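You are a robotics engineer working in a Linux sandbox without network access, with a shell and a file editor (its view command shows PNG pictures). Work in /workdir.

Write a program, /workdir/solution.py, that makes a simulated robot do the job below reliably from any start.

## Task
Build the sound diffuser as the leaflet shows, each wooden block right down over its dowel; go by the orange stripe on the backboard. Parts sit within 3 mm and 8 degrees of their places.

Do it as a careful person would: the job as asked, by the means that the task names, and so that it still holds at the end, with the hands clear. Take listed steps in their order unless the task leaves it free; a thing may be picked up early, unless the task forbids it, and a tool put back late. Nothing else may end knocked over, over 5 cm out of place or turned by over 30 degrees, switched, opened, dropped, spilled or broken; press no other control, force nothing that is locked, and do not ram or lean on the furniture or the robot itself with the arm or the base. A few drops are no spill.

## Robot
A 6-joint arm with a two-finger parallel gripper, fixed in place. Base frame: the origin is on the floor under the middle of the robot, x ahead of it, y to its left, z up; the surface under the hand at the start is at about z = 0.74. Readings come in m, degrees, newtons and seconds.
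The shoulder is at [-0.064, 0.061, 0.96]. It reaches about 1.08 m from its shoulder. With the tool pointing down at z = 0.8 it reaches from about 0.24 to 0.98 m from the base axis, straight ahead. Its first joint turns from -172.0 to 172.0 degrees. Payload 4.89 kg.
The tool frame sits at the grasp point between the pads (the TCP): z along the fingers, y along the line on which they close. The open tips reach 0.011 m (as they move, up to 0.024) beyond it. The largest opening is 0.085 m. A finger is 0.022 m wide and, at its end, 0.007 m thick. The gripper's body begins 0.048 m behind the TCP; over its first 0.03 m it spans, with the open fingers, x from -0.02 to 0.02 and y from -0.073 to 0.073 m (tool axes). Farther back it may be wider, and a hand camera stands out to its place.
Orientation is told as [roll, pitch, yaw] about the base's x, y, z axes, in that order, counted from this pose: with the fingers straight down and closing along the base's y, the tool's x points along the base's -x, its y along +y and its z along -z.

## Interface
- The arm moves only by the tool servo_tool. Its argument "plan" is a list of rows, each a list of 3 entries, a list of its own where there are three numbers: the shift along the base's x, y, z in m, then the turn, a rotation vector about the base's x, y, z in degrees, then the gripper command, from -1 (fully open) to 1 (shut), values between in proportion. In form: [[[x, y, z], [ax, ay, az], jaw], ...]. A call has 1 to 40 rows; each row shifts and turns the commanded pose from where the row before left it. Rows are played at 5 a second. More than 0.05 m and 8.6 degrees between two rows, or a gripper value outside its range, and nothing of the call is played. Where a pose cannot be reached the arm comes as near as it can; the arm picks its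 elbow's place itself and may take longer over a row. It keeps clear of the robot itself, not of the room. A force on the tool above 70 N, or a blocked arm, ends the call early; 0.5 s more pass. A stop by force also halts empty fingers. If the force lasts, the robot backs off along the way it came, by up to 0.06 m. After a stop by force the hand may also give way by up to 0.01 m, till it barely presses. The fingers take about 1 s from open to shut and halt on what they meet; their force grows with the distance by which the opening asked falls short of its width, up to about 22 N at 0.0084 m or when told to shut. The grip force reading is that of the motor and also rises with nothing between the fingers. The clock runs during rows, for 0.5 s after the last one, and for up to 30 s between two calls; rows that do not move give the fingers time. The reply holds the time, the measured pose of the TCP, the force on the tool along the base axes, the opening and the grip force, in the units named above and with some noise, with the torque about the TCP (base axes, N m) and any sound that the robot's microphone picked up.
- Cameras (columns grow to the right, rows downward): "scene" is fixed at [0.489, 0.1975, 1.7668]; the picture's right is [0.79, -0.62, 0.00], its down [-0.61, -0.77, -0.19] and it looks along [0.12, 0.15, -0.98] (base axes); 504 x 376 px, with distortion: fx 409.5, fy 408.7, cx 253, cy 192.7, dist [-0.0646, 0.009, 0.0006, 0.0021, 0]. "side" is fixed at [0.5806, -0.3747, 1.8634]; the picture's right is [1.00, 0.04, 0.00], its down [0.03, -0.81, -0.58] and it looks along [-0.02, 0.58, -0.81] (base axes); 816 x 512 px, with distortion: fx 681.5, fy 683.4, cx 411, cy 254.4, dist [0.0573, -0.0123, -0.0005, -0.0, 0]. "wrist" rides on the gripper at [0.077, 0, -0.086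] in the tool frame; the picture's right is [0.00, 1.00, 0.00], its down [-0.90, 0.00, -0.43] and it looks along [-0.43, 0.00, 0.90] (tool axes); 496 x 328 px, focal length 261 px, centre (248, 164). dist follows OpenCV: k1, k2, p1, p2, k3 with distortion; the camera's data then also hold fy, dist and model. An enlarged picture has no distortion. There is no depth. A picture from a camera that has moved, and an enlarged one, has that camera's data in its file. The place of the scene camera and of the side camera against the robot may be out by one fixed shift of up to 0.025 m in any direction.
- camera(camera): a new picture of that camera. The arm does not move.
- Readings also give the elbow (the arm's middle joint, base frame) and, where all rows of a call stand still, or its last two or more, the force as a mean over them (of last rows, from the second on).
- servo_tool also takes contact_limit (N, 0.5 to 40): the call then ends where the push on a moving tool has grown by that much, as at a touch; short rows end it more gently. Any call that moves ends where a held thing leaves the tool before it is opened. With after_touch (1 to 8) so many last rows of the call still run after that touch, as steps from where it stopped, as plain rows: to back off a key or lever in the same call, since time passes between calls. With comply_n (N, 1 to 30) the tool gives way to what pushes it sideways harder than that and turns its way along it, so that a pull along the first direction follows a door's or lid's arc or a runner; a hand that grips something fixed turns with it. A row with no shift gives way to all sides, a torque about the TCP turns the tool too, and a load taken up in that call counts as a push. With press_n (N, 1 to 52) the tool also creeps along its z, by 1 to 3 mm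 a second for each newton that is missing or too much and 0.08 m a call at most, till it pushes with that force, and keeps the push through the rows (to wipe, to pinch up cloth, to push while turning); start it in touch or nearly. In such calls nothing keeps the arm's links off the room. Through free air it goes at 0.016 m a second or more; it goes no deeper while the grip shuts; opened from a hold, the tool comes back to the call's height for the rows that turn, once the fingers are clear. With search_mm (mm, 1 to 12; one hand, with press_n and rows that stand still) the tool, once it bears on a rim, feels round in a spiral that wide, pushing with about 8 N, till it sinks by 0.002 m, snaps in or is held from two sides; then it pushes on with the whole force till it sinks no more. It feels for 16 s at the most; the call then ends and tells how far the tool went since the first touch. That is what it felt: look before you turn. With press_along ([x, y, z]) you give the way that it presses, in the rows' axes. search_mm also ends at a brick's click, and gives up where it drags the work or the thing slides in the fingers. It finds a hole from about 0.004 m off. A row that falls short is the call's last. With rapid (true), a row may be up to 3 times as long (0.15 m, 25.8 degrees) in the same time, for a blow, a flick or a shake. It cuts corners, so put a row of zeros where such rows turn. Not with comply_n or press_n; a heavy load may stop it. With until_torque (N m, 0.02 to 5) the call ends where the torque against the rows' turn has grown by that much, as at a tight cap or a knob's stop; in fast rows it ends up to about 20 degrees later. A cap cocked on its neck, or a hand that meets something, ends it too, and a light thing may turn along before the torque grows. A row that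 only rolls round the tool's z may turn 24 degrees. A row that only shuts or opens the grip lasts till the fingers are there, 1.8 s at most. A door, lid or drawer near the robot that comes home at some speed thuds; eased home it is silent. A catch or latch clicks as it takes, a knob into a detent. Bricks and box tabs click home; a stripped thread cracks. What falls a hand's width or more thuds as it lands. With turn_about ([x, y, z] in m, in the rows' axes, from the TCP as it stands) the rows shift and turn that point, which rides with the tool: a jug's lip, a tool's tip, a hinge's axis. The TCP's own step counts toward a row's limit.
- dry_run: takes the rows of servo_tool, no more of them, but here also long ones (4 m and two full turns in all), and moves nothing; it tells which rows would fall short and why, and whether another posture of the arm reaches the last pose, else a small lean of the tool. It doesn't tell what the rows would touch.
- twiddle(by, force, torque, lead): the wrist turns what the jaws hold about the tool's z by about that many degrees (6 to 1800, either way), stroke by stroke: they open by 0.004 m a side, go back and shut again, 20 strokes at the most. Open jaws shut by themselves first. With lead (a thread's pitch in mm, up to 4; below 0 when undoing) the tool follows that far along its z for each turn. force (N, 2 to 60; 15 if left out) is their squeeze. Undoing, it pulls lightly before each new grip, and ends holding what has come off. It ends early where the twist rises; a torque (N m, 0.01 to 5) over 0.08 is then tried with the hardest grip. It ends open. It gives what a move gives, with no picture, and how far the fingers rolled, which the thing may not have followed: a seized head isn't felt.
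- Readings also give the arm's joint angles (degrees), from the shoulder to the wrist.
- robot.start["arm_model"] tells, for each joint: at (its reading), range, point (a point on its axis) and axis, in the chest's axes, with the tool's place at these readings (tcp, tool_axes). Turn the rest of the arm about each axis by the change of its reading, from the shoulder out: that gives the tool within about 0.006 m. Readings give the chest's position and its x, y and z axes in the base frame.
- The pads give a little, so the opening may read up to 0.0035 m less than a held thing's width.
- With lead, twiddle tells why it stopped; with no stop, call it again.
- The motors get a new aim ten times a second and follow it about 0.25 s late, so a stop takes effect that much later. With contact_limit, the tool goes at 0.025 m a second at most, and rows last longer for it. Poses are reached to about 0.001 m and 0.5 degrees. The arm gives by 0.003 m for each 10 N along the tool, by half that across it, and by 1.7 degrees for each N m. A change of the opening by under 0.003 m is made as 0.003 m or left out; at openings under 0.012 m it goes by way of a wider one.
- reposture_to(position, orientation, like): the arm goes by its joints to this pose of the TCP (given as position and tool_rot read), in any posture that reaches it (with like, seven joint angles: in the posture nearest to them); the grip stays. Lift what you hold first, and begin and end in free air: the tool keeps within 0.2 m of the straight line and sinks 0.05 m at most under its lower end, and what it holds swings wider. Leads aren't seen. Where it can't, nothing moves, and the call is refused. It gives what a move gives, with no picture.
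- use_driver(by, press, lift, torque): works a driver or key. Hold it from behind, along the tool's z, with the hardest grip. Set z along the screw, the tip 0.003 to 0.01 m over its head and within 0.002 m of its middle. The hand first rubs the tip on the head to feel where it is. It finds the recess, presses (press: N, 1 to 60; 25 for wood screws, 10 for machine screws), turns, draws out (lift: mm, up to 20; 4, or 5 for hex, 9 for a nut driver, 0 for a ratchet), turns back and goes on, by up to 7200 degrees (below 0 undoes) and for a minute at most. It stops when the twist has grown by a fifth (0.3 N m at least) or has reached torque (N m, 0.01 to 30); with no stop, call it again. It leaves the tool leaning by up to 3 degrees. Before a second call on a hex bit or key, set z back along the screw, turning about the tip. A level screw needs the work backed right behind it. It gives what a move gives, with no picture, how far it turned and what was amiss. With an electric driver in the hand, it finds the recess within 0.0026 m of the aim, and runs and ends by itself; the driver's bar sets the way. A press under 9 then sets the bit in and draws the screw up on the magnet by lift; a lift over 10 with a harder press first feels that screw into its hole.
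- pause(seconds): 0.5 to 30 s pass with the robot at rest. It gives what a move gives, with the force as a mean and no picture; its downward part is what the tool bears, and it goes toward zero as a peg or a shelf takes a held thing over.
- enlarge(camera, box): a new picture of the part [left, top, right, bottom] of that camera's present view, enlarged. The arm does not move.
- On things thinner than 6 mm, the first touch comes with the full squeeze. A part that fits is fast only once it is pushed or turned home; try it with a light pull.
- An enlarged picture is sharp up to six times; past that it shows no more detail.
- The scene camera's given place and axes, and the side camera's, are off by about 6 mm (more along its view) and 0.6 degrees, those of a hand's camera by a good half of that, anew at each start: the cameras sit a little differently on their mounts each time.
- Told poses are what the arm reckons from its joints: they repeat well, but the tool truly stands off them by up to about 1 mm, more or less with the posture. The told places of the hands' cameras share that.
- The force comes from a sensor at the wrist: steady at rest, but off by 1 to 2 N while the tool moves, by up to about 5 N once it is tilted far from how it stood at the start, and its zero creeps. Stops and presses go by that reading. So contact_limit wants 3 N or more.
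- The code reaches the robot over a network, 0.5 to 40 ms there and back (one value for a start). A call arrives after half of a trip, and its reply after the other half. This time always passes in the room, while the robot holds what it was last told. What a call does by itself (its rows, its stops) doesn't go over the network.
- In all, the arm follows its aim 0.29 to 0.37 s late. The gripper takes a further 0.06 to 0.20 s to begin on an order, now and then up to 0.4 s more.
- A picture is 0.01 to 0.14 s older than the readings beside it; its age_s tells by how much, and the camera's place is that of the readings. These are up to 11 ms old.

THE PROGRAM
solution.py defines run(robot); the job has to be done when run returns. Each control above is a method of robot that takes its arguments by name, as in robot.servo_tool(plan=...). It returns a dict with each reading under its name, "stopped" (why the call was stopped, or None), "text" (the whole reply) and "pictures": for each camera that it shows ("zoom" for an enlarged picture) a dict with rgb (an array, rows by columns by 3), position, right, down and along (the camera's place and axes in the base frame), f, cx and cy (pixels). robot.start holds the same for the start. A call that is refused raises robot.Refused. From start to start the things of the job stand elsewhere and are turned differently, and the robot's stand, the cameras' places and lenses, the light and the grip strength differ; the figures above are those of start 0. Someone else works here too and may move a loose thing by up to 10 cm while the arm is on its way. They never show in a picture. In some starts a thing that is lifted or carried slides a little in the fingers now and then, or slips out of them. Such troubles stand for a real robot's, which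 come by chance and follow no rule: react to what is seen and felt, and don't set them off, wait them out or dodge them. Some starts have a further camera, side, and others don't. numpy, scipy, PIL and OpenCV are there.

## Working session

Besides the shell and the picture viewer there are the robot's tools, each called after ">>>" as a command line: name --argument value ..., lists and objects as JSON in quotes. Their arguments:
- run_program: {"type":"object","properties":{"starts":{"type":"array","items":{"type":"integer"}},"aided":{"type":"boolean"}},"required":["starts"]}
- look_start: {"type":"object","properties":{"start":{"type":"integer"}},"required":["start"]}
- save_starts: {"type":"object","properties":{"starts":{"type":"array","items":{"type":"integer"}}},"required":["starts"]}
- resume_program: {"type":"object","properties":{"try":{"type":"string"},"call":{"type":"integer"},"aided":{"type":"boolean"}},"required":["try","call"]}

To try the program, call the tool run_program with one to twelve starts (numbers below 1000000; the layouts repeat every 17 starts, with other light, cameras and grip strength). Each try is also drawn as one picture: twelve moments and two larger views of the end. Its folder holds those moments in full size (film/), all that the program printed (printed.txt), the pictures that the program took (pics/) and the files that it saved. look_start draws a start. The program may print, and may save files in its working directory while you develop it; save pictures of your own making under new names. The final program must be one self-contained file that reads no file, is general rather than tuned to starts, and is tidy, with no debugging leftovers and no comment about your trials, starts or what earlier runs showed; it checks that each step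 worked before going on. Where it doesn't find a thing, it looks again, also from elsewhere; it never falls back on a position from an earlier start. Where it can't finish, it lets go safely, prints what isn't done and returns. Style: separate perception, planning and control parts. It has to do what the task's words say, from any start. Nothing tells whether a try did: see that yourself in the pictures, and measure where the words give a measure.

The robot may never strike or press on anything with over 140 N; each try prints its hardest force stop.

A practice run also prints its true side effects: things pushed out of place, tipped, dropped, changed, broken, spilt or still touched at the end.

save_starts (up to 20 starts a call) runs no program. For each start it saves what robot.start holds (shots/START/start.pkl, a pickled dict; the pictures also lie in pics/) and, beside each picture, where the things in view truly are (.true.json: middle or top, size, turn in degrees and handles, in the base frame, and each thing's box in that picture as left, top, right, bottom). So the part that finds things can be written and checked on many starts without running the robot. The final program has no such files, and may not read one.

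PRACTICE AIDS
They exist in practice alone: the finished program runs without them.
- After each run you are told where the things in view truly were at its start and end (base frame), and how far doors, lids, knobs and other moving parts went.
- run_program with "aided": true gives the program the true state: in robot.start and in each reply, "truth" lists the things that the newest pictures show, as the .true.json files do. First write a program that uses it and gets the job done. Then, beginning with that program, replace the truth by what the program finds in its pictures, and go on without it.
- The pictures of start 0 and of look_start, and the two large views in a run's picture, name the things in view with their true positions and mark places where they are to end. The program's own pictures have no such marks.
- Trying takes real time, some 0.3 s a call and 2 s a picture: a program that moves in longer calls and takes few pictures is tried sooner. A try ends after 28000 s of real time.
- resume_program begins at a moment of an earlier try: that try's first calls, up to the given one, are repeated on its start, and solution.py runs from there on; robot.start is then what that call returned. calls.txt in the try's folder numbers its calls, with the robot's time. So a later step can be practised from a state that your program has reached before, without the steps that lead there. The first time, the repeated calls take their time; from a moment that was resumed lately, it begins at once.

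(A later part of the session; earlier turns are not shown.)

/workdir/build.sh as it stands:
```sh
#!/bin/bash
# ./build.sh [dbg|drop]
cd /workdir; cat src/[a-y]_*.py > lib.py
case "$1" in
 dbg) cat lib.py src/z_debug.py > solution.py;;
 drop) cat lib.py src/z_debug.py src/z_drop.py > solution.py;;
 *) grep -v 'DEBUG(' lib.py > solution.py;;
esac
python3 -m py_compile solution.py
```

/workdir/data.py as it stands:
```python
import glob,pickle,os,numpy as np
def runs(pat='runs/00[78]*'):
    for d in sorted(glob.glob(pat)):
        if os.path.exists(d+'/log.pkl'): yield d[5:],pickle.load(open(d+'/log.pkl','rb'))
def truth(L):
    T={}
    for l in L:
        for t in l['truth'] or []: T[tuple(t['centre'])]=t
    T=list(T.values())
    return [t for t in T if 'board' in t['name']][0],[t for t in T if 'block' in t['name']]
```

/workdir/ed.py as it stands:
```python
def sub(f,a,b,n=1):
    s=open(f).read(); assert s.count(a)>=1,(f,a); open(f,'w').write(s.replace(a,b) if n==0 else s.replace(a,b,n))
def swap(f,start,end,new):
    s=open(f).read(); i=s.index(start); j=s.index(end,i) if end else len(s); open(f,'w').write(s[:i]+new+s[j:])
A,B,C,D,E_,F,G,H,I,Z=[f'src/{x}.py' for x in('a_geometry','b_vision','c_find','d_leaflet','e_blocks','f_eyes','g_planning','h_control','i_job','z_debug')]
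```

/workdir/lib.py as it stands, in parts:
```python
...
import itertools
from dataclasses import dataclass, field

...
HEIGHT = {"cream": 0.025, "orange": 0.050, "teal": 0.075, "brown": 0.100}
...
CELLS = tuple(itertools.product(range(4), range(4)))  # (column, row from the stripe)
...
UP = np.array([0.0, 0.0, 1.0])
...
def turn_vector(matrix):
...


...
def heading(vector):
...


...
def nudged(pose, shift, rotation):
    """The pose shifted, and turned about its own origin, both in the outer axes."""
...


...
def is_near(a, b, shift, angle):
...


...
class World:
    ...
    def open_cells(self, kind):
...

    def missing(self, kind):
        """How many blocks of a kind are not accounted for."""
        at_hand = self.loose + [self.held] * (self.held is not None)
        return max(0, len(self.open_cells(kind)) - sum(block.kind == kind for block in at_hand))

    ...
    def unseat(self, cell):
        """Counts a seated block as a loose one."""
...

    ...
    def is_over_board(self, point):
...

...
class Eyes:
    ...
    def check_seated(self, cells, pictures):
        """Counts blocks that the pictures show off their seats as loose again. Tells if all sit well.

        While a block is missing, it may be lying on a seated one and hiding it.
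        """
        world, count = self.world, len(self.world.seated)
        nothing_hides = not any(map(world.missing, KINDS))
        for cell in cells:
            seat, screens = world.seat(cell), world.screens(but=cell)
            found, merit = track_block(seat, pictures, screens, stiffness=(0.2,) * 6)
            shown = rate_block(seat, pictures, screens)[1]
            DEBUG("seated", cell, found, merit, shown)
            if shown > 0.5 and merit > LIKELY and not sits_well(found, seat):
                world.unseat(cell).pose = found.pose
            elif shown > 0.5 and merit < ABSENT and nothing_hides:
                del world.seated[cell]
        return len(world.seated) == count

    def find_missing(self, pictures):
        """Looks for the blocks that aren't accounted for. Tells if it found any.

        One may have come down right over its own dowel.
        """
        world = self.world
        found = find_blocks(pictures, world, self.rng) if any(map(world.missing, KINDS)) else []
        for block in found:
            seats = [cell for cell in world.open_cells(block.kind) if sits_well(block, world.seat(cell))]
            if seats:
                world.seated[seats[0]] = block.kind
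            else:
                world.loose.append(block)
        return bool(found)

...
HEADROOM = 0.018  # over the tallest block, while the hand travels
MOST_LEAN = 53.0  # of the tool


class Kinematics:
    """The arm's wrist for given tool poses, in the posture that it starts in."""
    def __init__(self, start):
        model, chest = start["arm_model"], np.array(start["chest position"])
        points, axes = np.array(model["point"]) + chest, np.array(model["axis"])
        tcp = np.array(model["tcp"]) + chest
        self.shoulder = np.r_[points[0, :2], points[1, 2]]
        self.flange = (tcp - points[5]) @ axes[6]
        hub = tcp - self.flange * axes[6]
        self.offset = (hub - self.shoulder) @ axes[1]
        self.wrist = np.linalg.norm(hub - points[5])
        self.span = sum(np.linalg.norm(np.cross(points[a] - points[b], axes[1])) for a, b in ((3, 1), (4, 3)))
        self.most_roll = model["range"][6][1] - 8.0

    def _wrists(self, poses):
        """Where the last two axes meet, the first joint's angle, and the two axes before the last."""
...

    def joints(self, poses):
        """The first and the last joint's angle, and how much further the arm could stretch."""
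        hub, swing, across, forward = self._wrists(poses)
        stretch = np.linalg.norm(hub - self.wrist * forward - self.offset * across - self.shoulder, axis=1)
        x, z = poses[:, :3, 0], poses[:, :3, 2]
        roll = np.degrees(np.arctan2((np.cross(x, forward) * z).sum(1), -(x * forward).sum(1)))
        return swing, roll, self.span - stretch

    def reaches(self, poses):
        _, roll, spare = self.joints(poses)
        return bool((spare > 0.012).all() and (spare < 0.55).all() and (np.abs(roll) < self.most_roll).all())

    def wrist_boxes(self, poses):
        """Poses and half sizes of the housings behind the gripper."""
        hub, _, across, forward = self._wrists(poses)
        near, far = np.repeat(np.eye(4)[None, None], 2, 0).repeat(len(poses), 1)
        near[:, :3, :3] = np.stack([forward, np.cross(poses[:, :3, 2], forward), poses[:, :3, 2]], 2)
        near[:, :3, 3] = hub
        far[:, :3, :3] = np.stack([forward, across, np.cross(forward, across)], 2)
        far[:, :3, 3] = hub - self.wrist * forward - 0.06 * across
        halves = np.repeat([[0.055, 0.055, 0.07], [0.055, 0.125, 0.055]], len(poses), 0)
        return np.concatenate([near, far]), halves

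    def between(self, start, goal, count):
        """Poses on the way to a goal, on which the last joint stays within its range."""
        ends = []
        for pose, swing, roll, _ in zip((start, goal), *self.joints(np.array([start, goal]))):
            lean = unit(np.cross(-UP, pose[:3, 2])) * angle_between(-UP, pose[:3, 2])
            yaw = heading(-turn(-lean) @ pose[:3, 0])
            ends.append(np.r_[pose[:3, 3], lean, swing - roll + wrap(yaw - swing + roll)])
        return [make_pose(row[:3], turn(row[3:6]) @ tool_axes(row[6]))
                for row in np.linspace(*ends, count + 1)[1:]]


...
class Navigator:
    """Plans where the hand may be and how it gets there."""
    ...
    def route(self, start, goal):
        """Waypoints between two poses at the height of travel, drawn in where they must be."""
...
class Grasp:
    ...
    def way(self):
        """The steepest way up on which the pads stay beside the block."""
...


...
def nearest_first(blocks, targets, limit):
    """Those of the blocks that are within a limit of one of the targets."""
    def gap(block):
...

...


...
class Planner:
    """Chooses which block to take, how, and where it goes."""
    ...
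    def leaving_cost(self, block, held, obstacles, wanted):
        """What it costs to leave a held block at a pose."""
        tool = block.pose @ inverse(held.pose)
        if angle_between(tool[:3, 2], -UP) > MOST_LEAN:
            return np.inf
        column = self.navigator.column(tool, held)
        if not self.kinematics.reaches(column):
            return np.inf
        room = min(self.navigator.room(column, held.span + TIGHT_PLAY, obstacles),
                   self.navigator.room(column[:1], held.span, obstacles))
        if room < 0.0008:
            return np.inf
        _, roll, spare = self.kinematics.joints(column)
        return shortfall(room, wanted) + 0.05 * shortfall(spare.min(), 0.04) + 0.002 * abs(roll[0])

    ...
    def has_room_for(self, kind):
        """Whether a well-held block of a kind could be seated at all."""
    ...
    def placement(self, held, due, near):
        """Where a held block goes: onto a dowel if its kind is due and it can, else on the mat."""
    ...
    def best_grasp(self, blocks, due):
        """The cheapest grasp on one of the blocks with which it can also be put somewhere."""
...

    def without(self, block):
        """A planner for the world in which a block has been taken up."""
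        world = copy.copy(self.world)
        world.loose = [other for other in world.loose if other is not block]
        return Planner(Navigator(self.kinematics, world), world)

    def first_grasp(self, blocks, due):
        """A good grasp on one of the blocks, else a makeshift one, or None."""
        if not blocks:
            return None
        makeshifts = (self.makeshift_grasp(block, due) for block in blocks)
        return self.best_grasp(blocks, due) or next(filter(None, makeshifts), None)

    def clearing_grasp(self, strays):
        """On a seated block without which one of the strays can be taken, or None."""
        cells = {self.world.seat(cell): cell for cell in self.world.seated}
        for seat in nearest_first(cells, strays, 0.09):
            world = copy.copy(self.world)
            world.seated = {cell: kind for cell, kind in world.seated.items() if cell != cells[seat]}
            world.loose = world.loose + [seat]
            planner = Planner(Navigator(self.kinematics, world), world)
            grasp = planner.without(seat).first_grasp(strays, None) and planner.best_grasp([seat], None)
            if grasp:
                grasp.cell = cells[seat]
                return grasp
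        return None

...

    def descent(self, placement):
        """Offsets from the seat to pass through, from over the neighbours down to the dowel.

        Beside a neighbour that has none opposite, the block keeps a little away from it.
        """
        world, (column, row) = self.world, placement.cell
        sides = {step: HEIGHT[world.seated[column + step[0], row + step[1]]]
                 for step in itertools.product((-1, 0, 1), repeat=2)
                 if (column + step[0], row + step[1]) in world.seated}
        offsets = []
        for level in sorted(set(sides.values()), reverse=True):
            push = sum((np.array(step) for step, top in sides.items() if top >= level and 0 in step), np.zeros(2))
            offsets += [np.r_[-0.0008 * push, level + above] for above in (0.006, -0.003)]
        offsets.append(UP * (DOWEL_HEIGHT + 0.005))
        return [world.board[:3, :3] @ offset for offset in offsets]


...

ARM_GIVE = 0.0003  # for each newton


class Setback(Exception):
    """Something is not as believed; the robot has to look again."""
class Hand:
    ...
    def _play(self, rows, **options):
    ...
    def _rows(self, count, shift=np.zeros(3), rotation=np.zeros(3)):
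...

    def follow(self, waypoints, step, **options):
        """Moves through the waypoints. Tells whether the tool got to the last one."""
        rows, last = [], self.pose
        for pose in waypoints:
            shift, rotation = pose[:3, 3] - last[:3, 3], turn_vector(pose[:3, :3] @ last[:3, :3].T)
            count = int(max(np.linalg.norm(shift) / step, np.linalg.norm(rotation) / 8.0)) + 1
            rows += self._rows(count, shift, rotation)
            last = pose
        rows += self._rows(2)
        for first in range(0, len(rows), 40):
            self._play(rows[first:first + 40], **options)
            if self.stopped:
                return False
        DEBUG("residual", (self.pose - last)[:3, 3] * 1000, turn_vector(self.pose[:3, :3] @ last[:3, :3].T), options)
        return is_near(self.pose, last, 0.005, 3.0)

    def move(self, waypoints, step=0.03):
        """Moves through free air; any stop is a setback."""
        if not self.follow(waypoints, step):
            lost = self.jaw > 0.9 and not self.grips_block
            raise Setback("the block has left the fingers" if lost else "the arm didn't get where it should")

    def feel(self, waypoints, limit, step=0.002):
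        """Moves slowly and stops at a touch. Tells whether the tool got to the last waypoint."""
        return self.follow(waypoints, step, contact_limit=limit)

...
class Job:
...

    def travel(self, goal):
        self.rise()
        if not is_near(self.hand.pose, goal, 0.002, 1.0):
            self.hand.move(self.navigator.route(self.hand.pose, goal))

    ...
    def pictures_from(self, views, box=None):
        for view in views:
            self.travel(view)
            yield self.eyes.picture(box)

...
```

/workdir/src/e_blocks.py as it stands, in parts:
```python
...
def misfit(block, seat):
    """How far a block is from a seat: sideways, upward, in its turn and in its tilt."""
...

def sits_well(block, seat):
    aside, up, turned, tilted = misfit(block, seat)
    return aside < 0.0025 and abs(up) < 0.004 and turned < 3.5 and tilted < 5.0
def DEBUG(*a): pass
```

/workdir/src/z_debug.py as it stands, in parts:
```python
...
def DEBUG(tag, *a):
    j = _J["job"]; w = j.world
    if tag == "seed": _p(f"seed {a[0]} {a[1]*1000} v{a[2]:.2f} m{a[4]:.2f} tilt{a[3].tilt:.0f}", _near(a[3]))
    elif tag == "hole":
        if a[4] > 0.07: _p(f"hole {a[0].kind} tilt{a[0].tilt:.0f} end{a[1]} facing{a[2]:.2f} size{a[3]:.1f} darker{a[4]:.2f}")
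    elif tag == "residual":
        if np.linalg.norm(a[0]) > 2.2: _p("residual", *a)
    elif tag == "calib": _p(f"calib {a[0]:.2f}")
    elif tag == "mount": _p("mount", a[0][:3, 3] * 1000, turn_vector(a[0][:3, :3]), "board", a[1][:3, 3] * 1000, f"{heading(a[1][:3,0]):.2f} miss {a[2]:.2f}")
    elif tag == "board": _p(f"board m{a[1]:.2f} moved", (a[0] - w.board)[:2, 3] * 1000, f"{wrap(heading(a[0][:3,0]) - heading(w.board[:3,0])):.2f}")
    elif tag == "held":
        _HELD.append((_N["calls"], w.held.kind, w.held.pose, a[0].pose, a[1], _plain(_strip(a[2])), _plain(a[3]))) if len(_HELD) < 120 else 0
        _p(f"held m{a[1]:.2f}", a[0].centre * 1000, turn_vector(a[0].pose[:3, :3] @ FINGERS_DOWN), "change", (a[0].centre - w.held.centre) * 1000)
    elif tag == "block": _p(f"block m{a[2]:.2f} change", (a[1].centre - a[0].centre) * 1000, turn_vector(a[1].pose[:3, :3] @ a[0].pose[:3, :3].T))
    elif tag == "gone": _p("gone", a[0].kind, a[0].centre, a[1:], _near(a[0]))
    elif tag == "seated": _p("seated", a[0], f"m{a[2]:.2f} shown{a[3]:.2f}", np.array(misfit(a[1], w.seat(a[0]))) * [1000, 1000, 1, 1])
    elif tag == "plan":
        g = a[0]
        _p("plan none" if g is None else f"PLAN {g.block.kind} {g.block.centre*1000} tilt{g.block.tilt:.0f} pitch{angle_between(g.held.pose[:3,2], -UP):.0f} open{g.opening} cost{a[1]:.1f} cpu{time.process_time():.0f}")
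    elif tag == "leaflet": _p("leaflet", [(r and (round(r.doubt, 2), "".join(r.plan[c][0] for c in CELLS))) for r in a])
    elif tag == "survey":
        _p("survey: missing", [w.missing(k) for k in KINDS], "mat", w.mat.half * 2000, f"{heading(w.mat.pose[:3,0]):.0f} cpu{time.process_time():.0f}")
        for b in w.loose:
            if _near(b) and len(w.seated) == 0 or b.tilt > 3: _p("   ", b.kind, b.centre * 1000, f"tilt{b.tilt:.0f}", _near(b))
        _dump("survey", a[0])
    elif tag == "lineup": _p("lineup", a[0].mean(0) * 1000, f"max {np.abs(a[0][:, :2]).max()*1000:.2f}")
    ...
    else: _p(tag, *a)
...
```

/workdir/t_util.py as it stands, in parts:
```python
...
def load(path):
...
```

```bash
cd /workdir && python3 - <<'E'
from t_util import *
d, start = pickle.load(open('runs/027_start79/dry.pkl','rb'))
K=Kinematics(start)
P=np.array([p for p,t in d]); bad=np.array(['every row' not in t for p,t in d])
hub,swing,across,fw=K._wrists(P)
W1=hub-K.wrist*fw-K.offset*across-K.shoulder
out=np.stack([np.cos(np.radians(swing)),np.sin(np.radians(swing)),0*swing],1)
r=(W1*out).sum(1); z=W1[:,2]
_,roll,spare=K.joints(P)
L1,L2=0.425,0.392
D=np.hypot(r,z); 
sh=90-np.degrees(np.arctan2(z,r)+np.arccos(np.clip((L1**2+D**2-L2**2)/(2*L1*D),-1,1)))
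hr=((hub-K.shoulder)*out).sum(1)
for i in np.argsort(sh)[:62]: print(int(bad[i]), f"sh{sh[i]:.1f} spare{spare[i]:.3f} r{r[i]:.3f} z{z[i]:.3f} swing{swing[i]:.0f} hr{hr[i]:.3f}", P[i][:3,3])
print([ (round(sh[i],1),round(spare[i],3)) for i in np.nonzero(bad)[0]])
E
```

```text
1 sh-67.4 spare0.409 r-0.079 z0.400 swing-73 hr0.000 [0.3  0.19 1.15]
1 sh-63.4 spare0.526 r-0.001 z0.291 swing56 hr0.070 [0.08 0.27 1.15]
1 sh-57.3 spare0.394 r-0.017 z0.423 swing-49 hr0.062 [0.19 0.21 1.15]
1 sh-55.7 spare0.444 r0.018 z0.372 swing-34 hr0.117 [0.31 0.2  1.15]
1 sh-49.2 spare0.397 r0.045 z0.418 swing-38 hr0.127 [0.23 0.2  1.15]
1 sh-46.9 spare0.403 r0.064 z0.409 swing-30 hr0.152 [0.25 0.21 1.15]
1 sh-45.0 spare0.436 r0.085 z0.371 swing31 hr0.178 [0.25 0.21 1.15]
1 sh-43.0 spare0.511 r0.102 z0.289 swing-5 hr0.189 [0.19 0.29 1.05]
1 sh-41.3 spare0.429 r0.108 z0.372 swing-19 hr0.201 [ 0.36 -0.02  1.15]
1 sh-40.0 spare0.483 r0.119 z0.312 swing27 hr0.219 [0.14 0.31 1.05]
1 sh-38.4 spare0.519 r0.123 z0.271 swing36 hr0.216 [0.26 0.25 1.05]
1 sh-38.4 spare0.461 r0.128 z0.332 swing45 hr0.228 [0.13 0.26 1.05]
1 sh-38.1 spare0.498 r0.127 z0.292 swing55 hr0.216 [0.26 0.22 1.15]
1 sh-36.5 spare0.366 r0.129 z0.432 swing32 hr0.229 [0.18 0.23 1.15]
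0 sh-36.4 spare0.475 r0.139 z0.312 swing-7 hr0.237 [0.35 0.08 1.05]
0 sh-34.9 spare0.364 r0.140 z0.431 swing-15 hr0.240 [0.31 0.03 1.15]
1 sh-33.2 spare0.413 r0.159 z0.371 swing49 hr0.251 [0.22 0.32 1.15]
1 sh-32.6 spare0.447 r0.162 z0.332 swing50 hr0.262 [0.12 0.29 1.05]
0 sh-32.3 spare0.357 r0.158 z0.432 swing3 hr0.258 [0.31 0.15 1.15]
0 sh-31.2 spare0.516 r0.157 z0.257 swing-32 hr0.255 [0.42 0.15 1.05]
1 sh-30.7 spare0.369 r0.172 z0.413 swing40 hr0.271 [0.22 0.29 1.15]
1 sh-30.0 spare0.538 r0.155 z0.232 swing50 hr0.255 [0.12 0.28 0.95]
0 sh-29.8 spare0.350 r0.176 z0.432 swing-27 hr0.276 [ 0.37 -0.01  1.15]
0 sh-29.3 spare0.349 r0.179 z0.432 swing6 hr0.279 [0.32 0.16 1.15]
0 sh-28.5 spare0.436 r0.187 z0.332 swing-25 hr0.287 [ 0.38 -0.    1.05]
0 sh-27.6 spare0.433 r0.192 z0.332 swing4 hr0.292 [0.34 0.15 1.05]
1 sh-25.7 spare0.427 r0.204 z0.332 swing42 hr0.304 [0.19 0.3  1.05]
1 sh-24.9 spare0.507 r0.188 z0.247 swing59 hr0.287 [0.25 0.21 1.05]
1 sh-24.1 spare0.478 r0.201 z0.273 swing47 hr0.294 [0.26 0.33 1.05]
1 sh-23.4 spare0.458 r0.210 z0.291 swing51 hr0.281 [0.22 0.45 1.15]
0 sh-23.3 spare0.414 r0.220 z0.338 swing10 hr0.320 [0.34 0.15 1.05]
0 sh-23.1 spare0.528 r0.187 z0.221 swing10 hr0.286 [0.33 0.22 0.95]
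0 sh-22.5 spare0.317 r0.226 z0.446 swing29 hr0.324 [0.24 0.26 1.15]
1 sh-22.5 spare0.514 r0.195 z0.232 swing48 hr0.295 [0.16 0.31 0.95]
0 sh-21.4 spare0.325 r0.236 z0.432 swing34 hr0.336 [0.26 0.3  1.15]
0 sh-21.0 spare0.324 r0.238 z0.432 swing11 hr0.338 [0.37 0.2  1.15]
0 sh-20.9 spare0.447 r0.226 z0.293 swing-14 hr0.299 [ 0.52 -0.04  1.15]
1 sh-20.9 spare0.504 r0.206 z0.235 swing53 hr0.305 [0.15 0.29 0.95]
0 sh-20.6 spare0.322 r0.241 z0.432 swing-10 hr0.341 [0.42 0.07 1.15]
0 sh-20.5 spare0.322 r0.241 z0.432 swing36 hr0.341 [0.26 0.31 1.15]
0 sh-20.5 spare0.500 r0.209 z0.238 swing-17 hr0.308 [0.36 0.01 0.95]
0 sh-20.3 spare0.321 r0.243 z0.432 swing14 hr0.343 [0.36 0.22 1.15]
1 sh-19.9 spare0.504 r0.210 z0.232 swing48 hr0.310 [0.17 0.32 0.95]
0 sh-19.6 spare0.484 r0.220 z0.250 swing-21 hr0.311 [0.32 0.08 0.95]
0 sh-19.1 spare0.403 r0.247 z0.332 swing25 hr0.347 [0.32 0.27 1.05]
0 sh-18.0 spare0.399 r0.254 z0.332 swing19 hr0.353 [0.42 0.06 1.15]
0 sh-17.1 spare0.297 r0.265 z0.447 swing13 hr0.358 [0.31 0.14 1.15]
0 sh-16.8 spare0.452 r0.245 z0.271 swing26 hr0.318 [0.47 0.2  1.15]
0 sh-16.4 spare0.411 r0.260 z0.312 swing20 hr0.359 [0.39 0.25 1.05]
0 sh-15.6 spare0.466 r0.244 z0.252 swing-17 hr0.335 [0.32 0.07 0.95]
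0 sh-14.8 spare0.302 r0.283 z0.431 swing12 hr0.383 [0.39 0.25 1.15]
0 sh-14.2 spare0.536 r0.213 z0.182 swing52 hr0.313 [0.15 0.33 0.9 ]
0 sh-14.1 spare0.469 r0.250 z0.242 swing55 hr0.349 [0.15 0.32 0.95]
0 sh-14.0 spare0.382 r0.281 z0.332 swing43 hr0.381 [0.24 0.36 1.05]
0 sh-13.6 spare0.296 r0.291 z0.432 swing-18 hr0.391 [0.47 0.   1.15]
0 sh-13.2 spare0.424 r0.273 z0.283 swing64 hr0.356 [0.29 0.4  1.15]
0 sh-13.1 spare0.397 r0.282 z0.311 swing58 hr0.380 [0.17 0.43 1.05]
0 sh-12.7 spare0.292 r0.298 z0.432 swing-14 hr0.398 [0.48 0.03 1.15]
0 sh-12.6 spare0.368 r0.292 z0.341 swing46 hr0.391 [0.19 0.37 1.05]
0 sh-12.3 spare0.374 r0.293 z0.332 swing19 hr0.392 [0.39 0.26 1.05]
0 sh-12.0 spare0.283 r0.303 z0.440 swing37 hr0.402 [0.26 0.36 1.15]
0 sh-11.8 spare0.288 r0.305 z0.432 swing48 hr0.405 [0.23 0.39 1.15]
[(np.float64(-40.0), np.float64(0.483)), (np.float64(-43.0), np.float64(0.511)), (np.float64(-55.7), np.float64(0.444)), (np.float64(-49.2), np.float64(0.397)), (np.float64(-22.5), np.float64(0.514)), (np.float64(-30.0), np.float64(0.538)), (np.float64(-24.1), np.float64(0.478)), (np.float64(-23.4), np.float64(0.458)), (np.float64(-38.4), np.float64(0.461)), (np.float64(-67.4), np.float64(0.409)), (np.float64(-46.9), np.float64(0.403)), (np.float64(-20.9), np.float64(0.504)), (np.float64(-38.4), np.float64(0.519)), (np.float64(-25.7), np.float64(0.427)), (np.float64(-19.9), np.float64(0.504)), (np.float64(-32.6), np.float64(0.447)), (np.float64(-41.3), np.float64(0.429)), (np.float64(-36.5), np.float64(0.366)), (np.float64(-30.7), np.float64(0.369)), (np.float64(-57.3), np.float64(0.394)), (np.float64(-45.0), np.float64(0.436)), (np.float64(-24.9), np.float64(0.507)), (np.float64(-33.2), np.float64(0.413)), (np.float64(-63.4), np.float64(0.526)), (np.float64(-38.1), np.float64(0.498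))]
```

```bash
cd /workdir && python3 - <<'E'
from t_util import *
import json
rows=[]
for s in range(0,77):
    fs=glob.glob(f'shots/{s}/pics/*scene.true.json')+glob.glob(f'shots/{s}/*scene.true.json')
    if not fs: continue
    T=json.load(open(fs[0]))
    T=T if isinstance(T,list) else T.get('things',T)
    st=pickle.load(open(f'shots/{s}/start.pkl','rb')); K=Kinematics(st)
    r=[(np.hypot(t['centre'][0]-K.shoulder[0],t['centre'][1]-K.shoulder[1]),heading(np.array(t['centre'])-K.shoulder)) for t in T if 'block' in t['name']]
    if r: rows.append((s,)+tuple(np.round(min(r),2))+(round(min(a for _,a in r)),round(max(a for _,a in r)),tuple(np.round(K.shoulder,2))))
for r in rows[:36]: print(*r)
E
```

```text
0 0.55 56.14 11 62 (np.float64(0.06), np.float64(0.0), np.float64(0.96))
1 0.49 47.31 2 60 (np.float64(0.06), np.float64(0.0), np.float64(0.96))
2 0.66 57.49 19 63 (np.float64(0.06), np.float64(0.0), np.float64(0.96))
3 0.66 21.5 13 61 (np.float64(0.06), np.float64(-0.0), np.float64(0.96))
4 0.61 57.98 19 70 (np.float64(0.06), np.float64(0.0), np.float64(0.96))
5 0.57 64.07 13 67 (np.float64(0.06), np.float64(-0.0), np.float64(0.96))
6 0.6 57.89 13 62 (np.float64(0.06), np.float64(-0.0), np.float64(0.96))
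7 0.68 18.19 16 59 (np.float64(0.06), np.float64(0.0), np.float64(0.96))
8 0.63 31.24 19 70 (np.float64(0.06), np.float64(0.0), np.float64(0.96))
9 0.63 50.65 12 62 (np.float64(0.06), np.float64(-0.0), np.float64(0.96))
10 0.61 48.98 11 62 (np.float64(0.06), np.float64(0.0), np.float64(0.96))
11 0.5 56.3 15 75 (np.float64(0.06), np.float64(-0.0), np.float64(0.96))
12 0.67 28.45 23 72 (np.float64(0.06), np.float64(0.0), np.float64(0.96))
13 0.67 56.02 12 56 (np.float64(0.06), np.float64(0.0), np.float64(0.96))
14 0.56 60.75 13 65 (np.float64(0.06), np.float64(0.0), np.float64(0.96))
15 0.71 60.23 21 68 (np.float64(0.06), np.float64(0.0), np.float64(0.96))
16 0.58 27.48 17 74 (np.float64(0.06), np.float64(0.0), np.float64(0.96))
17 0.55 56.13 11 62 (np.float64(0.06), np.float64(0.0), np.float64(0.96))
18 0.49 47.29 2 60 (np.float64(0.06), np.float64(0.0), np.float64(0.96))
19 0.66 57.49 19 63 (np.float64(0.06), np.float64(0.0), np.float64(0.96))
20 0.66 21.49 13 61 (np.float64(0.06), np.float64(0.0), np.float64(0.96))
21 0.61 57.99 19 70 (np.float64(0.06), np.float64(0.0), np.float64(0.96))
22 0.57 64.06 13 67 (np.float64(0.06), np.float64(0.0), np.float64(0.96))
23 0.6 57.77 13 62 (np.float64(0.06), np.float64(-0.0), np.float64(0.96))
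24 0.68 18.19 16 59 (np.float64(0.06), np.float64(0.0), np.float64(0.96))
25 0.63 31.25 19 70 (np.float64(0.06), np.float64(0.0), np.float64(0.96))
26 0.63 50.63 12 62 (np.float64(0.06), np.float64(0.0), np.float64(0.96))
27 0.61 49.08 11 62 (np.float64(0.06), np.float64(-0.0), np.float64(0.96))
28 0.5 56.28 15 75 (np.float64(0.06), np.float64(0.0), np.float64(0.96))
29 0.67 28.48 23 71 (np.float64(0.06), np.float64(0.0), np.float64(0.96))
30 0.67 56.04 12 56 (np.float64(0.06), np.float64(-0.0), np.float64(0.96))
31 0.57 60.77 13 65 (np.float64(0.06), np.float64(-0.0), np.float64(0.96))
32 0.71 60.22 21 68 (np.float64(0.06), np.float64(0.0), np.float64(0.96))
33 0.58 27.54 17 74 (np.float64(0.06), np.float64(-0.0), np.float64(0.96))
34 0.55 56.16 11 62 (np.float64(0.06), np.float64(-0.0), np.float64(0.96))
35 0.49 47.23 2 60 (np.float64(0.06), np.float64(0.0), np.float64(0.96))
```

```bash
cd /workdir && cp -r src /tmp/src_ctx6 && python3 - <<'E'
from ed import *
# near limit
sub(G,'''MOST_LEAN = 53.0  # of the tool
''','''MOST_LEAN = 53.0  # of the tool
MOST_RISE = 102.0  # of the upper arm over the level; leaning further back, it nears the robot's body
''')
sub(G,'''        self.span = sum(np.linalg.norm(np.cross(points[a] - points[b], axes[1])) for a, b in ((3, 1), (4, 3)))
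''','''        self.links = [np.linalg.norm(np.cross(points[a] - points[b], axes[1])) for a, b in ((3, 1), (4, 3))]
''')
swap(G,'    def joints(self, poses):','    def wrist_boxes','''    def joints(self, poses):
        """The first and the last joint's angle, the upper arm's rise, and how much further the arm could stretch."""
        hub, swing, across, forward = self._wrists(poses)
        arm = hub - self.wrist * forward - self.offset * across - self.shoulder
        stretch, (upper, fore) = np.linalg.norm(arm, axis=1), self.links
        bend = np.arccos(np.clip((upper ** 2 + stretch ** 2 - fore ** 2) / (2 * upper * stretch), -1, 1))
        rise = np.degrees(np.arctan2(arm[:, 2], (arm * np.cross(across, UP)).sum(1)) + bend)
        x, z = poses[:, :3, 0], poses[:, :3, 2]
        roll = np.degrees(np.arctan2((np.cross(x, forward) * z).sum(1), -(x * forward).sum(1)))
        return swing, roll, rise, upper + fore - stretch

    def reaches(self, poses):
        _, roll, rise, spare = self.joints(poses)
        return bool(((spare > 0.012) & (spare < 0.55) & (rise < MOST_RISE) & (np.abs(roll) < self.most_roll)).all())

''')
sub(G,'for pose, swing, roll, _ in zip((start, goal), *self.joints(np.array([start, goal]))):','for pose, swing, roll in zip((start, goal), *self.joints(np.array([start, goal]))[:2]):')
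sub(G,'_, roll, spare = self.kinematics.joints(column)','_, roll, _, spare = self.kinematics.joints(column)')
# clearing
swap(G,'    def without(self, block):','    def first_grasp','''    def imagining(self, loose, seated):
        """A planner for the world with other loose and seated blocks."""
        world = replace(self.world, loose=loose, seated=seated)
        return Planner(Navigator(self.kinematics, world), world)

    def without(self, *blocks):
        """A planner for the world in which some loose blocks have been taken up."""
        return self.imagining([other for other in self.world.loose if other not in blocks], self.world.seated)

''')
swap(G,'    def clearing_grasp(self, strays):','    def descent','''    def clearing_grasp(self, cells, targets, helps):
        """On a block in one of the cells, near one of the targets, that it helps to be without. Or None."""
        world = self.world
        seats = {world.seat(cell): cell for cell in cells}
        for seat in nearest_first(seats, targets, 0.09):
            others = {cell: kind for cell, kind in world.seated.items() if cell != seats[seat]}
            planner = self.imagining(world.loose + [seat], others)
            grasp = helps(planner.without(seat)) and planner.best_grasp([seat], None)
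            if grasp:
                grasp.cell = seats[seat]
                return grasp
        return None

    def room_making_grasps(self, due):
        """On the blocks that leave the hand no room at the dowels of a kind, seated ones only if need be."""
        world = self.world
        seats = [world.seat(cell) for cell in world.open_cells(due)]
        near = nearest_first(world.loose, seats, 0.12)
        if not self.without(*near).has_room_for(due):
            taller = [cell for cell, kind in world.seated.items() if HEIGHT[kind] > HEIGHT[due]]
            yield self.clearing_grasp(taller, seats, lambda planner: planner.has_room_for(due))
            yield self.clearing_grasp(taller, seats, lambda planner: True)
        for block in near:
            yield self.first_grasp([block], due)

    def useful_grasps(self, due):
        """On a block that lies on the backboard, then on one that is due, then on one in its way.

        Each is None if it can't be had.
        """
        world = self.world
        strays = [block for block in world.loose if world.is_over_board(block.centre)]
        wanted = [block for block in world.loose if block.kind == due]
        yield self.first_grasp(strays, due)
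        yield self.clearing_grasp(world.seated, strays, lambda planner: planner.first_grasp(strays, None))
        if wanted and not self.has_room_for(due):
            yield from self.room_making_grasps(due)
        else:
            yield self.first_grasp(wanted, due)
            for block in nearest_first([block for block in world.loose if block.kind != due], wanted, 0.12):
                yield self.first_grasp([block], due)

    def next_grasp(self, due):
        return next(filter(None, self.useful_grasps(due)), None)

''')
sub(A,'from dataclasses import dataclass, field','from dataclasses import dataclass, field, replace')
# twist
sub(A,'''    def missing(self, kind):''','''    def has_open_neighbour(self, cell):
        return any(abs(column - cell[0]) + abs(row - cell[1]) == 1 and (column, row) not in self.seated
                   for column, row in CELLS)

    def missing(self, kind):''')
swap(E_,'def sits_well(block, seat):','def DEBUG','''def sits_well(block, world, cell):
    """A block may be turned a little more where no other has yet to go down beside it."""
    aside, up, turned, tilted = misfit(block, world.seat(cell))
    most_turn = 3.5 if world.has_open_neighbour(cell) else 6.5
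    return aside < 0.0025 and abs(up) < 0.004 and turned < most_turn and tilted < 5.0
''')
sub(F,'not sits_well(found, seat)','not sits_well(found, world, cell)')
sub(F,'if sits_well(block, world.seat(cell))]','if sits_well(block, world, cell)]')
# control
swap(H,'    def follow(self','    def feel(','''    def follow(self, waypoints, step, **options):
        """Moves through the waypoints. Tells whether the tool got to the last one."""
        rows, aims, last = [], [], self.pose
        for pose in waypoints:
            shift, rotation = pose[:3, 3] - last[:3, 3], turn_vector(pose[:3, :3] @ last[:3, :3].T)
            count = int(max(np.linalg.norm(shift) / step, np.linalg.norm(rotation) / 8.0)) + 1
            rows += self._rows(count, shift, rotation)
            aims += [nudged(last, shift * share, rotation * share) for share in np.linspace(0, 1, count + 1)[1:]]
            last = pose
        rows += self._rows(2)
        for first in range(0, len(rows), MOST_ROWS):
            self._play(rows[first:first + MOST_ROWS], **options)
            DEBUG("chunk", len(rows), first, aims[:first + MOST_ROWS][-1], self.pose)
            if self.stopped or not is_near(self.pose, aims[:first + MOST_ROWS][-1], 0.02, 8.0):
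                return False
        DEBUG("residual", (self.pose - last)[:3, 3] * 1000, turn_vector(self.pose[:3, :3] @ last[:3, :3].T), options)
        return is_near(self.pose, last, 0.005, 3.0)

    def move(self, waypoints, step=0.03, roughly=False):
        """Moves through free air. Any stop is a setback, and so is falling short unless roughly will do."""
        if not self.follow(waypoints, step) and (self.stopped or not roughly):
            lost = self.jaw > 0.9 and not self.grips_block
            raise Setback("the block has left the fingers" if lost else "the arm didn't get where it should")

''')
sub(H,'''ARM_GIVE = 0.0003  # for each newton
''','''ARM_GIVE = 0.0003  # for each newton
MOST_ROWS = 40  # of one call
''')
sub(I,'''    def travel(self, goal):
        self.rise()
        if not is_near(self.hand.pose, goal, 0.002, 1.0):
            self.hand.move(self.navigator.route(self.hand.pose, goal))''','''    def travel(self, goal, roughly=False):
        self.rise()
        if not is_near(self.hand.pose, goal, 0.002, 1.0):
            self.hand.move(self.navigator.route(self.hand.pose, goal), roughly=roughly)''')
sub(I,'''            self.travel(view)
''','''            self.travel(view, roughly=True)
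''')
sub(Z,'''    elif tag == "calib"''','''    elif tag == "chunk":
        if a[1] + 40 < a[0]: _p("chunk", a[0], a[1], (a[2] - a[3])[:3, 3] * 1000, turn_vector(a[2][:3, :3] @ a[3][:3, :3].T))
    elif tag == "calib"''')
E
grep -n "copy\.\|\.span\b" src/[a-i]*.py | grep -v "held.span\|hand.span\|self.span" ; grep -n "swap\|def DEBUG" src/e_blocks.py; cat src/b_vision.py | head -150
```

```text
src/b_vision.py:78:        other = copy.copy(self)
228:def DEBUG(*a): pass

# ======================================================================================
# Perception: pictures, models and fitting
# ======================================================================================

# Hue (degrees) and saturation in the plane of log(R/G), log(B/G):
# hue, its tolerance, then the saturation's ramp up and ramp down.
COLOURS = {
    "cream": (-66.0, 14.0, (0.10, 0.18, 0.48, 0.62)),
    "cream top": (-67.0, 14.0, (0.10, 0.18, 0.36, 0.43)),
    "orange": (-53.0, 11.0, (0.45, 0.60, 2.50, 3.00)),
    "teal": (184.0, 22.0, (0.10, 0.22, 2.50, 3.00)),
    "brown": (-35.0, 14.0, (0.08, 0.17, 0.70, 0.90)),
    "wood": (-62.0, 14.0, (0.12, 0.22, 0.62, 0.80)),
    "grey": (0.0, 1e6, (-1.0, -0.5, 0.11, 0.18)),
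}
LOG_FLOOR = 6.0
WIDE_WINDOWS, NARROW_WINDOWS = (0.003, 0.002, 0.0015, 0.001, 0.001), (0.001, 0.001, 0.0007)


def blurred(image, sigma):
    return cv2.GaussianBlur(image, (0, 0), sigma)


def box_blurred(image, width):
    return cv2.blur(image, (int(width) // 2 * 2 + 1,) * 2)


def lookup(image, pixels):
    """The image's values at continuous pixel coordinates of any shape (..., 2)."""
    flat = (pixels.reshape(-1, 2) - 0.5).astype(np.float32)
    width = 1024
    padded = np.zeros((len(flat) + width - len(flat) % width, 2), np.float32)
    padded[:len(flat)] = flat
    values = cv2.remap(image, padded.reshape(-1, width, 2), None, cv2.INTER_LINEAR,
                       borderMode=cv2.BORDER_REPLICATE)
    return values.reshape(len(padded), -1)[:len(flat)].reshape(pixels.shape[:-1] + image.shape[2:])


def log_chroma(rgb):
    logs = np.log(rgb + LOG_FLOOR)
    return np.stack([logs[..., 0] - logs[..., 1], logs[..., 2] - logs[..., 1]], -1)


def colour_likeness(chroma, burnt, name):
    """From 0 to 1; where the red or the green channel is burnt out, its true value may be any higher."""
    hue, tolerance, ramp = COLOURS[name]
    red, blue = chroma[..., 0], chroma[..., 1]
    if name in ("cream", "cream top", "orange", "wood"):
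        blue = np.where(burnt[..., 1], np.minimum(blue, -0.25), blue)
        red = np.where(burnt[..., 0], np.maximum(red, blue / np.tan(np.radians(hue))), red)
    off = wrap(np.degrees(np.arctan2(blue, red)) - hue) / tolerance
    strength = np.interp(np.hypot(red, blue), ramp, [0, 1, 1, 0])
    return (strength / (1 + off ** 4)).astype(np.float32)


class Picture:
    """One camera picture with its geometry, and maps that are worked out on demand."""

    def __init__(self, shot, hand=(), cast=(0.0, 0.0)):
        self.rgb = np.asarray(shot["rgb"], np.float32)
        self.size = np.array(self.rgb.shape[1::-1])
        axes = Rotation.from_matrix(np.array([shot["right"], shot["down"], shot["along"]]).T)
        self.pose = make_pose(shot["position"], axes.as_matrix())
        self.focal = np.array([shot["f"], shot.get("fy", shot["f"])], float)
        self.centre = np.array([shot["cx"], shot["cy"]], float)
        self.radial = list(shot["dist"][:2]) if "dist" in shot else None
        self.hand = list(hand)
        self.cast = np.array(cast, np.float32)
        self._maps = {}

    @property
    def position(self):
        return self.pose[:3, 3]

    def moved(self, pose):
        """The same picture, told in another frame."""
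        other = copy.copy(self)
        other.pose, other.hand = pose @ self.pose, [box.moved(pose) for box in self.hand]
        return other

    def project(self, points):
        """Pixels and depths of points."""
        local = (points - self.position) @ self.pose[:3, :3]
        flat = local[..., :2] / np.maximum(local[..., 2:], 1e-3)
        if self.radial:
            r2 = np.minimum((flat ** 2).sum(-1, keepdims=True), 1.5)
            flat = flat * (1 + self.radial[0] * r2 + self.radial[1] * r2 ** 2)
        return flat * self.focal + self.centre, local[..., 2]

    def rays(self, pixels):
        """Rays of unit depth through pixels, leaving out the lens's distortion."""
        flat = (np.asarray(pixels, float) - self.centre) / self.focal
        return np.concatenate([flat, np.ones_like(flat[..., :1])], -1) @ self.pose[:3, :3].T

    def contains(self, pixels, margin=3.0):
        return ((pixels > margin) & (pixels < self.size - margin)).all(-1)

    def scale_at(self, point):
        """Pixels per metre."""
        return self.focal[0] / max(float(self.project(point)[1]), 0.05)

    def shows(self, points, screens=()):
        """Which points lie in the picture and behind neither the hand nor a screen."""
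        pixels, depth = self.project(points)
        seen = self.contains(pixels) & (depth > 0.03)
        for box in self.hand + list(screens):
            seen &= box.entry(self.position, points - self.position) > 0.995
        return seen

    def depth_map(self, screens):
        """Depth of the hand and the screens, at half the picture's resolution."""
        depth = np.full(self.size[::-1] // 2, 9.0, np.float32)
        for box in self.hand + list(screens):
            pixels, depths = self.project(box.corners())
            low = np.clip(pixels.min(0) // 2, 0, self.size // 2).astype(int)
            high = np.clip(pixels.max(0) // 2 + 1, 0, self.size // 2).astype(int)
            if depths.max() > 0.01 and (high > low).all():
                grid = np.stack(np.meshgrid(*map(np.arange, low, high)), -1) * 2 + 1.0
                part = depth[low[1]:high[1], low[0]:high[0]]
                np.minimum(part, box.entry(self.position, self.rays(grid)), out=part)
        return depth

    def open_to_view(self, depth_map, pixels, depth):
        cells = np.clip(pixels // 2, 0, self.size // 2 - 1).astype(np.intp)
        return self.contains(pixels) & (depth < depth_map[cells[..., 1], cells[..., 0]] + 0.002)

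    def set_cast(self, cast):
        self.cast = np.array(cast, np.float32)
        self._maps = {key: value for key, value in self._maps.items()
                      if key != "chroma" and key not in COLOURS}

    def _cached(self, key, make):
        if key not in self._maps:
            self._maps[key] = make()
        return self._maps[key]

    def chroma(self):
        return self._cached("chroma", lambda: log_chroma(blurred(self.rgb, 1.0)) - self.cast)

    def brightness(self):
        return self._cached("brightness",
                            lambda: np.log(blurred(self.rgb, 0.8).mean(2) + LOG_FLOOR))

    def colour(self, name):
        return self._cached(name, lambda: colour_likeness(self.chroma(), self.rgb > 245, name))

    def _thin_edges(self):
        logs = np.log(blurred(self.rgb, 1.1) + 2 * LOG_FLOOR)
        dx, dy = cv2.Sobel(logs, -1, 1, 0) / 8, cv2.Sobel(logs, -1, 0, 1) / 8
```

```bash
cd /workdir && ./build.sh dbg && ls runs/025_start81/ && tail -30 runs/025_start81/dbg.txt | cut -c1-200 && grep -n "PLAN\|SETBACK\|FORCED\|dump" runs/025_start81/dbg.txt | cut -c1-150 | tail -50
```

```text
calls.txt
d01_survey.pkl
d02_setback.pkl
d03_survey.pkl
d04_setback.pkl
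d05_survey.pkl
d06_setback.pkl
d07_survey.pkl
d08_setback.pkl
d09_survey.pkl
d10_setback.pkl
d11_survey.pkl
d12_setback.pkl
d13_survey.pkl
d14_survey.pkl
dbg.txt
film
film.png
held.pkl
printed.txt
solution.py
[712] held m0.80 [ 1.03  0.18 55.44] [-0.28  0.11  0.15] change [0.81 0.52 0.03]
[714] held m0.85 [ 0.59 -0.08 55.16] [-0.27  0.12  0.04] change [-0.45 -0.26 -0.28]
[715] board m0.66 moved [0.09 0.06] 0.08
[715] lineup [0.19 0.81 0.47] max 0.84
[717] held m0.82 [ 0.91  0.08 55.13] [-0.24  0.05  0.08] change [ 0.33  0.16 -0.03]
[718] board m0.67 moved [-0.06 -0.04] -0.04
[718] lineup [ 0.56 -0.53  0.3 ] max 0.60
[720] held m0.83 [ 0.86  0.01 55.1 ] [-0.26  0.08  0.07] change [-0.05 -0.07 -0.03]
[721] board m0.68 moved [-0.05  0.02] 0.03
[721] lineup [-0.16  0.14  0.24] max 0.19
[725] held m0.88 [ 1.23 -0.07 54.92] [-0.16  0.2   0.03] change [ 0.37 -0.08 -0.18]
[725] lowered 1.0 [-0.4 -0.3  3.7]
[728] seated (2, 2) m0.87 shown0.80 [0.84 0.85 0.36 0.08]
[736] board m0.72 moved [0.1  0.01] 0.04
[736] seated (0, 2) m0.79 shown1.35 [0.55 1.08 0.15 0.34]
[736] seated (1, 0) m0.85 shown2.28 [0.6  1.51 0.21 0.44]
[736] seated (2, 3) m0.68 shown0.61 [0.38 0.36 0.11 0.12]
[736] seated (1, 2) m0.67 shown1.80 [0.75 1.25 0.06 0.05]
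[736] seated (2, 1) m0.66 shown2.51 [0.48 1.33 0.07 0.27]
[736] seated (0, 0) m0.82 shown2.46 [0.45 0.85 0.1  0.71]
[736] seated (3, 3) m0.70 shown1.26 [0.18 0.38 0.07 0.35]
[736] seated (3, 2) m0.75 shown1.43 [0.42 0.94 0.6  0.43]
[736] seated (1, 1) m0.79 shown3.27 [0.04 1.64 1.01 0.22]
[736] seated (2, 0) m0.74 shown3.05 [0.62 1.54 1.18 0.8 ]
[736] seated (0, 3) m0.75 shown2.43 [0.84 1.35 1.08 0.32]
[736] seated (1, 3) m0.78 shown2.58 [0.44 0.82 0.28 0.66]
[736] seated (3, 1) m0.84 shown3.42 [0.73 0.96 0.3  0.3 ]
[736] seated (0, 1) m0.79 shown3.37 [0.25 1.29 0.45 1.01]
[736] seated (2, 2) m0.73 shown2.80 [0.5  0.78 0.03 0.33]
[737] END cpu110
49:[49] PLAN cream [567.52 470.89 764.75] tilt0 pitch0 open0.055999999999999994 cost1.2 cpu15
68:[76] PLAN cream [827.92 159.9  764.83] tilt0 pitch0 open0.055999999999999994 cost1.3 cpu17
80:[97] PLAN cream [505.91 532.41 764.48] tilt0 pitch0 open0.055999999999999994 cost1.3 cpu19
96:[121] PLAN cream [761.89 197.83 760.06] tilt20 pitch0 open0.055999999999999994 cost2.0 cpu21
116:[148] PLAN orange [628.91 557.88 777.16] tilt0 pitch0 open0.055999999999999994 cost0.2 cpu23
128:[170] PLAN orange [431.5  551.52 776.72] tilt0 pitch0 open0.055999999999999994 cost0.2 cpu24
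141:[191] PLAN orange [788.05 298.43 777.25] tilt0 pitch0 open0.055999999999999994 cost0.3 cpu26
154:[213] PLAN orange [866.52 251.15 777.43] tilt0 pitch8 open0.055999999999999994 cost1.2 cpu27
172:[240] PLAN teal [495.21 646.23 789.24] tilt0 pitch0 open0.055999999999999994 cost0.2 cpu29
184:[261] PLAN teal [573.73 613.08 789.21] tilt0 pitch0 open0.055999999999999994 cost0.2 cpu30
199:[285] PLAN teal [838.81 370.65 789.61] tilt0 pitch0 open0.055999999999999994 cost0.3 cpu32
214:[309] PLAN teal [935.85 191.94 789.61] tilt0 pitch8 open0.055999999999999994 cost1.2 cpu33
218:[318] FORCED DROP teal 12 21
219:[319] SETBACK dropped on purpose
220:[319] dump 2 setback
237:[340] dump 3 survey
238:[344] PLAN teal [829.83 349.69 771.29] tilt90 pitch75 open0.055999999999999994 cost69.7 cpu40
242:[353] FORCED DROP teal 8 17
243:[354] SETBACK dropped on purpose
244:[354] dump 4 setback
260:[376] dump 5 survey
261:[378] PLAN teal [813.57 294.89 771.25] tilt90 pitch38 open0.055999999999999994 cost5.8 cpu46
265:[387] FORCED DROP teal 26 32
266:[388] SETBACK dropped on purpose
267:[388] dump 6 setback
283:[409] dump 7 survey
284:[409] PLAN teal [778.43 643.23 770.58] tilt90 pitch53 open0.055999999999999994 cost42.2 cpu59
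291:[427] PLAN teal [572.85 538.45 789.16] tilt0 pitch0 open0.055999999999999994 cost0.7 cpu60
312:[457] PLAN brown [615.36 667.44 801.93] tilt0 pitch0 open0.055999999999999994 cost0.8 cpu62
316:[466] FORCED DROP brown 3 32
317:[467] SETBACK dropped on purpose
318:[467] dump 8 setback
334:[489] dump 9 survey
335:[489] PLAN brown [627.62 648.77 801.97] tilt0 pitch0 open0.055999999999999994 cost0.2 cpu67
339:[498] FORCED DROP brown 13 19
340:[499] SETBACK dropped on purpose
341:[499] dump 10 setback
358:[520] dump 11 survey
359:[520] PLAN brown [713.87 453.42 864.41] tilt90 pitch38 open0.055999999999999994 cost5.9 cpu80
363:[529] FORCED DROP brown 23 31
364:[530] SETBACK dropped on purpose
365:[530] dump 12 setback
382:[551] dump 13 survey
405:[589] dump 14 survey
406:[589] PLAN brown [581.95 732.11 801.52] tilt0 pitch8 open0.055999999999999994 cost1.2 cpu92
418:[610] PLAN brown [936.89 314.82 802.52] tilt0 pitch23 open0.055999999999999994 cost3.4 cpu94
430:[631] PLAN brown [1014.4  299.5  802.2] tilt0 pitch38 open0.055999999999999994 cost5.6 cpu95
452:[663] PLAN brown [854.82 303.3  771.17] tilt90 pitch75 open0.055999999999999994 cost69.8 cpu98
460:[682] PLAN brown [815.89 247.7  771.97] tilt91 pitch45 open0.055999999999999994 cost36.3 cpu105
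467:[700] PLAN brown [783.21 244.22 801.53] tilt0 pitch0 open0.055999999999999994 cost0.2 cpu106
```

```bash
cd /workdir && sed -n 366,407p runs/025_start81/dbg.txt | cut -c1-170; python3 - <<'E'
from t_util import *
import time
for name in ('d13','d14'):
    d=load('runs/025_start81/'+name); w=d['world']; K=Kinematics(d['start'])
    print(name,len(w.seated),[(b.kind,b.centre*1000) for b in w.loose], w.held and w.held.kind)
    w.held=None
    for it in range(6):
        P=Planner(Navigator(K,w),w); t=time.time()
        g=P.next_grasp('cream'); print('  room',P.has_room_for('cream'), g and (g.block.kind,g.cell,g.block.centre*1000), f'{time.time()-t:.1f}s')
        if not g or not g.cell: break
        b=w.unseat(g.cell); w.loose.remove(b)
        pl=P.placement(g.held,None,b.centre); w.loose.append(pl.block); print('   to',pl.block.centre*1000,pl.block.tilt)
E
```

```text
[551] board m0.64 moved [-0.35 -0.14] -0.13
[551] seed brown [819.66 320.62 768.97] v0.67 m0.78 tilt90 err[40.9   7.28  0.91] tilt90
[551] seated (0, 2) m0.68 shown5.85 [0.77 1.27 0.48 1.12]
[551] seated (3, 0) m0.68 shown4.21 [0.77 0.98 5.19 0.08]
[551] seated (1, 0) m0.63 shown3.71 [0.68 1.44 0.29 0.63]
[551] seated (2, 3) m0.59 shown3.60 [0.63 1.12 0.07 1.02]
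[551] seated (1, 2) m0.63 shown3.21 [0.75 0.72 0.48 0.64]
[551] seated (2, 1) m0.57 shown4.00 [0.4  1.04 0.42 0.67]
[551] seated (0, 0) m0.74 shown5.17 [0.63 0.9  0.13 0.42]
[551] seated (3, 3) m0.58 shown4.11 [0.6  0.61 0.16 0.3 ]
[551] seated (3, 2) m0.70 shown6.76 [0.09 0.43 0.08 0.22]
[551] seated (1, 1) m0.70 shown5.16 [0.09 0.81 1.01 0.33]
[551] seated (2, 0) m0.71 shown4.48 [0.24 0.61 1.03 0.2 ]
[551] seated (0, 3) m0.70 shown5.67 [0.72 0.73 1.33 0.13]
[551] survey: missing [0, 0, 0, 0] mat [326. 698.  11.] 45 cpu85
[551]     brown [854.89 303.28 770.93] tilt90 err[40.89  7.28  0.93] tilt90
[551] dump 13 survey
[551] plan none
[551] makeshift cream 504 [np.float64(5.2), np.float64(5.3), np.float64(6.4), np.float64(7.0), np.float64(7.5)] 6
[556] block m0.97 change [0.53 0.08 0.16] [-0.03  0.06  0.27]
[558] grip 0.0383
[560] held m0.95 [ 4.57 -0.49 30.83] [ -0.09 -45.55   0.08] change [-0.11 -0.22  0.19]
[563] held m0.97 [ 5.34  0.17 30.97] [ -0.02 -45.41   0.13] change [0.77 0.67 0.15]
[566] STOPPED stopped in row 10: contact [0.5576, 0.5551, 0.7831] [2.1, -1.4, 2.6] [0.4, 0.31, -0.18] 0.0383
[567] held m0.97 [ 5.19  0.25 30.93] [ -0.02 -45.12   0.16] change [-0.15  0.08 -0.05]
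[589] board m0.63 moved [-0.01 -0.37] -0.06
[589] seated (0, 2) m0.69 shown4.81 [1.06 1.18 0.47 0.83]
[589] seated (1, 0) m0.67 shown3.80 [0.42 1.37 0.29 0.66]
[589] seated (2, 3) m0.59 shown4.20 [0.71 1.26 0.12 1.7 ]
[589] seated (1, 2) m0.59 shown3.57 [0.44 0.87 0.47 0.42]
[589] seated (2, 1) m0.58 shown4.14 [0.65 1.21 0.48 0.59]
[589] seated (0, 0) m0.74 shown5.07 [0.44 0.84 0.14 0.28]
[589] seated (3, 3) m0.64 shown3.19 [1.1  1.06 0.06 0.64]
[589] seated (3, 2) m0.70 shown5.97 [0.29 0.84 0.16 0.22]
[589] seated (1, 1) m0.68 shown5.35 [0.49 0.74 1.27 0.16]
[589] seated (2, 0) m0.75 shown4.70 [0.56 1.1  0.76 0.19]
[589] seated (0, 3) m0.70 shown4.43 [0.84 0.75 1.22 0.14]
[589] survey: missing [0, 0, 0, 0] mat [326. 698.  11.] 45 cpu92
[589]     brown [854.82 303.3  771.17] tilt90 err[40.82  7.3   1.17] tilt90
[589] dump 14 survey
[589] PLAN brown [581.95 732.11 801.52] tilt0 pitch8 open0.055999999999999994 cost1.2 cpu92
[594] block m0.96 change [ 0.16 -0.05  0.06] [ 0.04 -0.07  0.03]
d13 11 [('brown', array([582.06, 731.95, 801.84])), ('brown', array([937.12, 314.88, 801.97])), ('brown', array([1014.75,  299.42,  801.81])), ('brown', array([854.89, 303.28, 770.93])), ('cream', array([731.15, 363.11, 782.49]))] None
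  room False ('cream', None, array([731.15, 363.11, 782.49])) 1.5s
d14 11 [('brown', array([581.95, 732.11, 801.52])), ('brown', array([936.89, 314.82, 802.52])), ('brown', array([1014.4,  299.5,  802.2])), ('brown', array([854.82, 303.3 , 771.17])), ('cream', array([564.61, 529.39, 764.38]))] None
  room False ('teal', (2, 0), array([703.26, 391.74, 806.49])) 4.0s
   to [468.6  575.34 788.47] 0.00011459665254114654
  room True ('cream', None, array([564.61, 529.39, 764.38])) 0.5s
```

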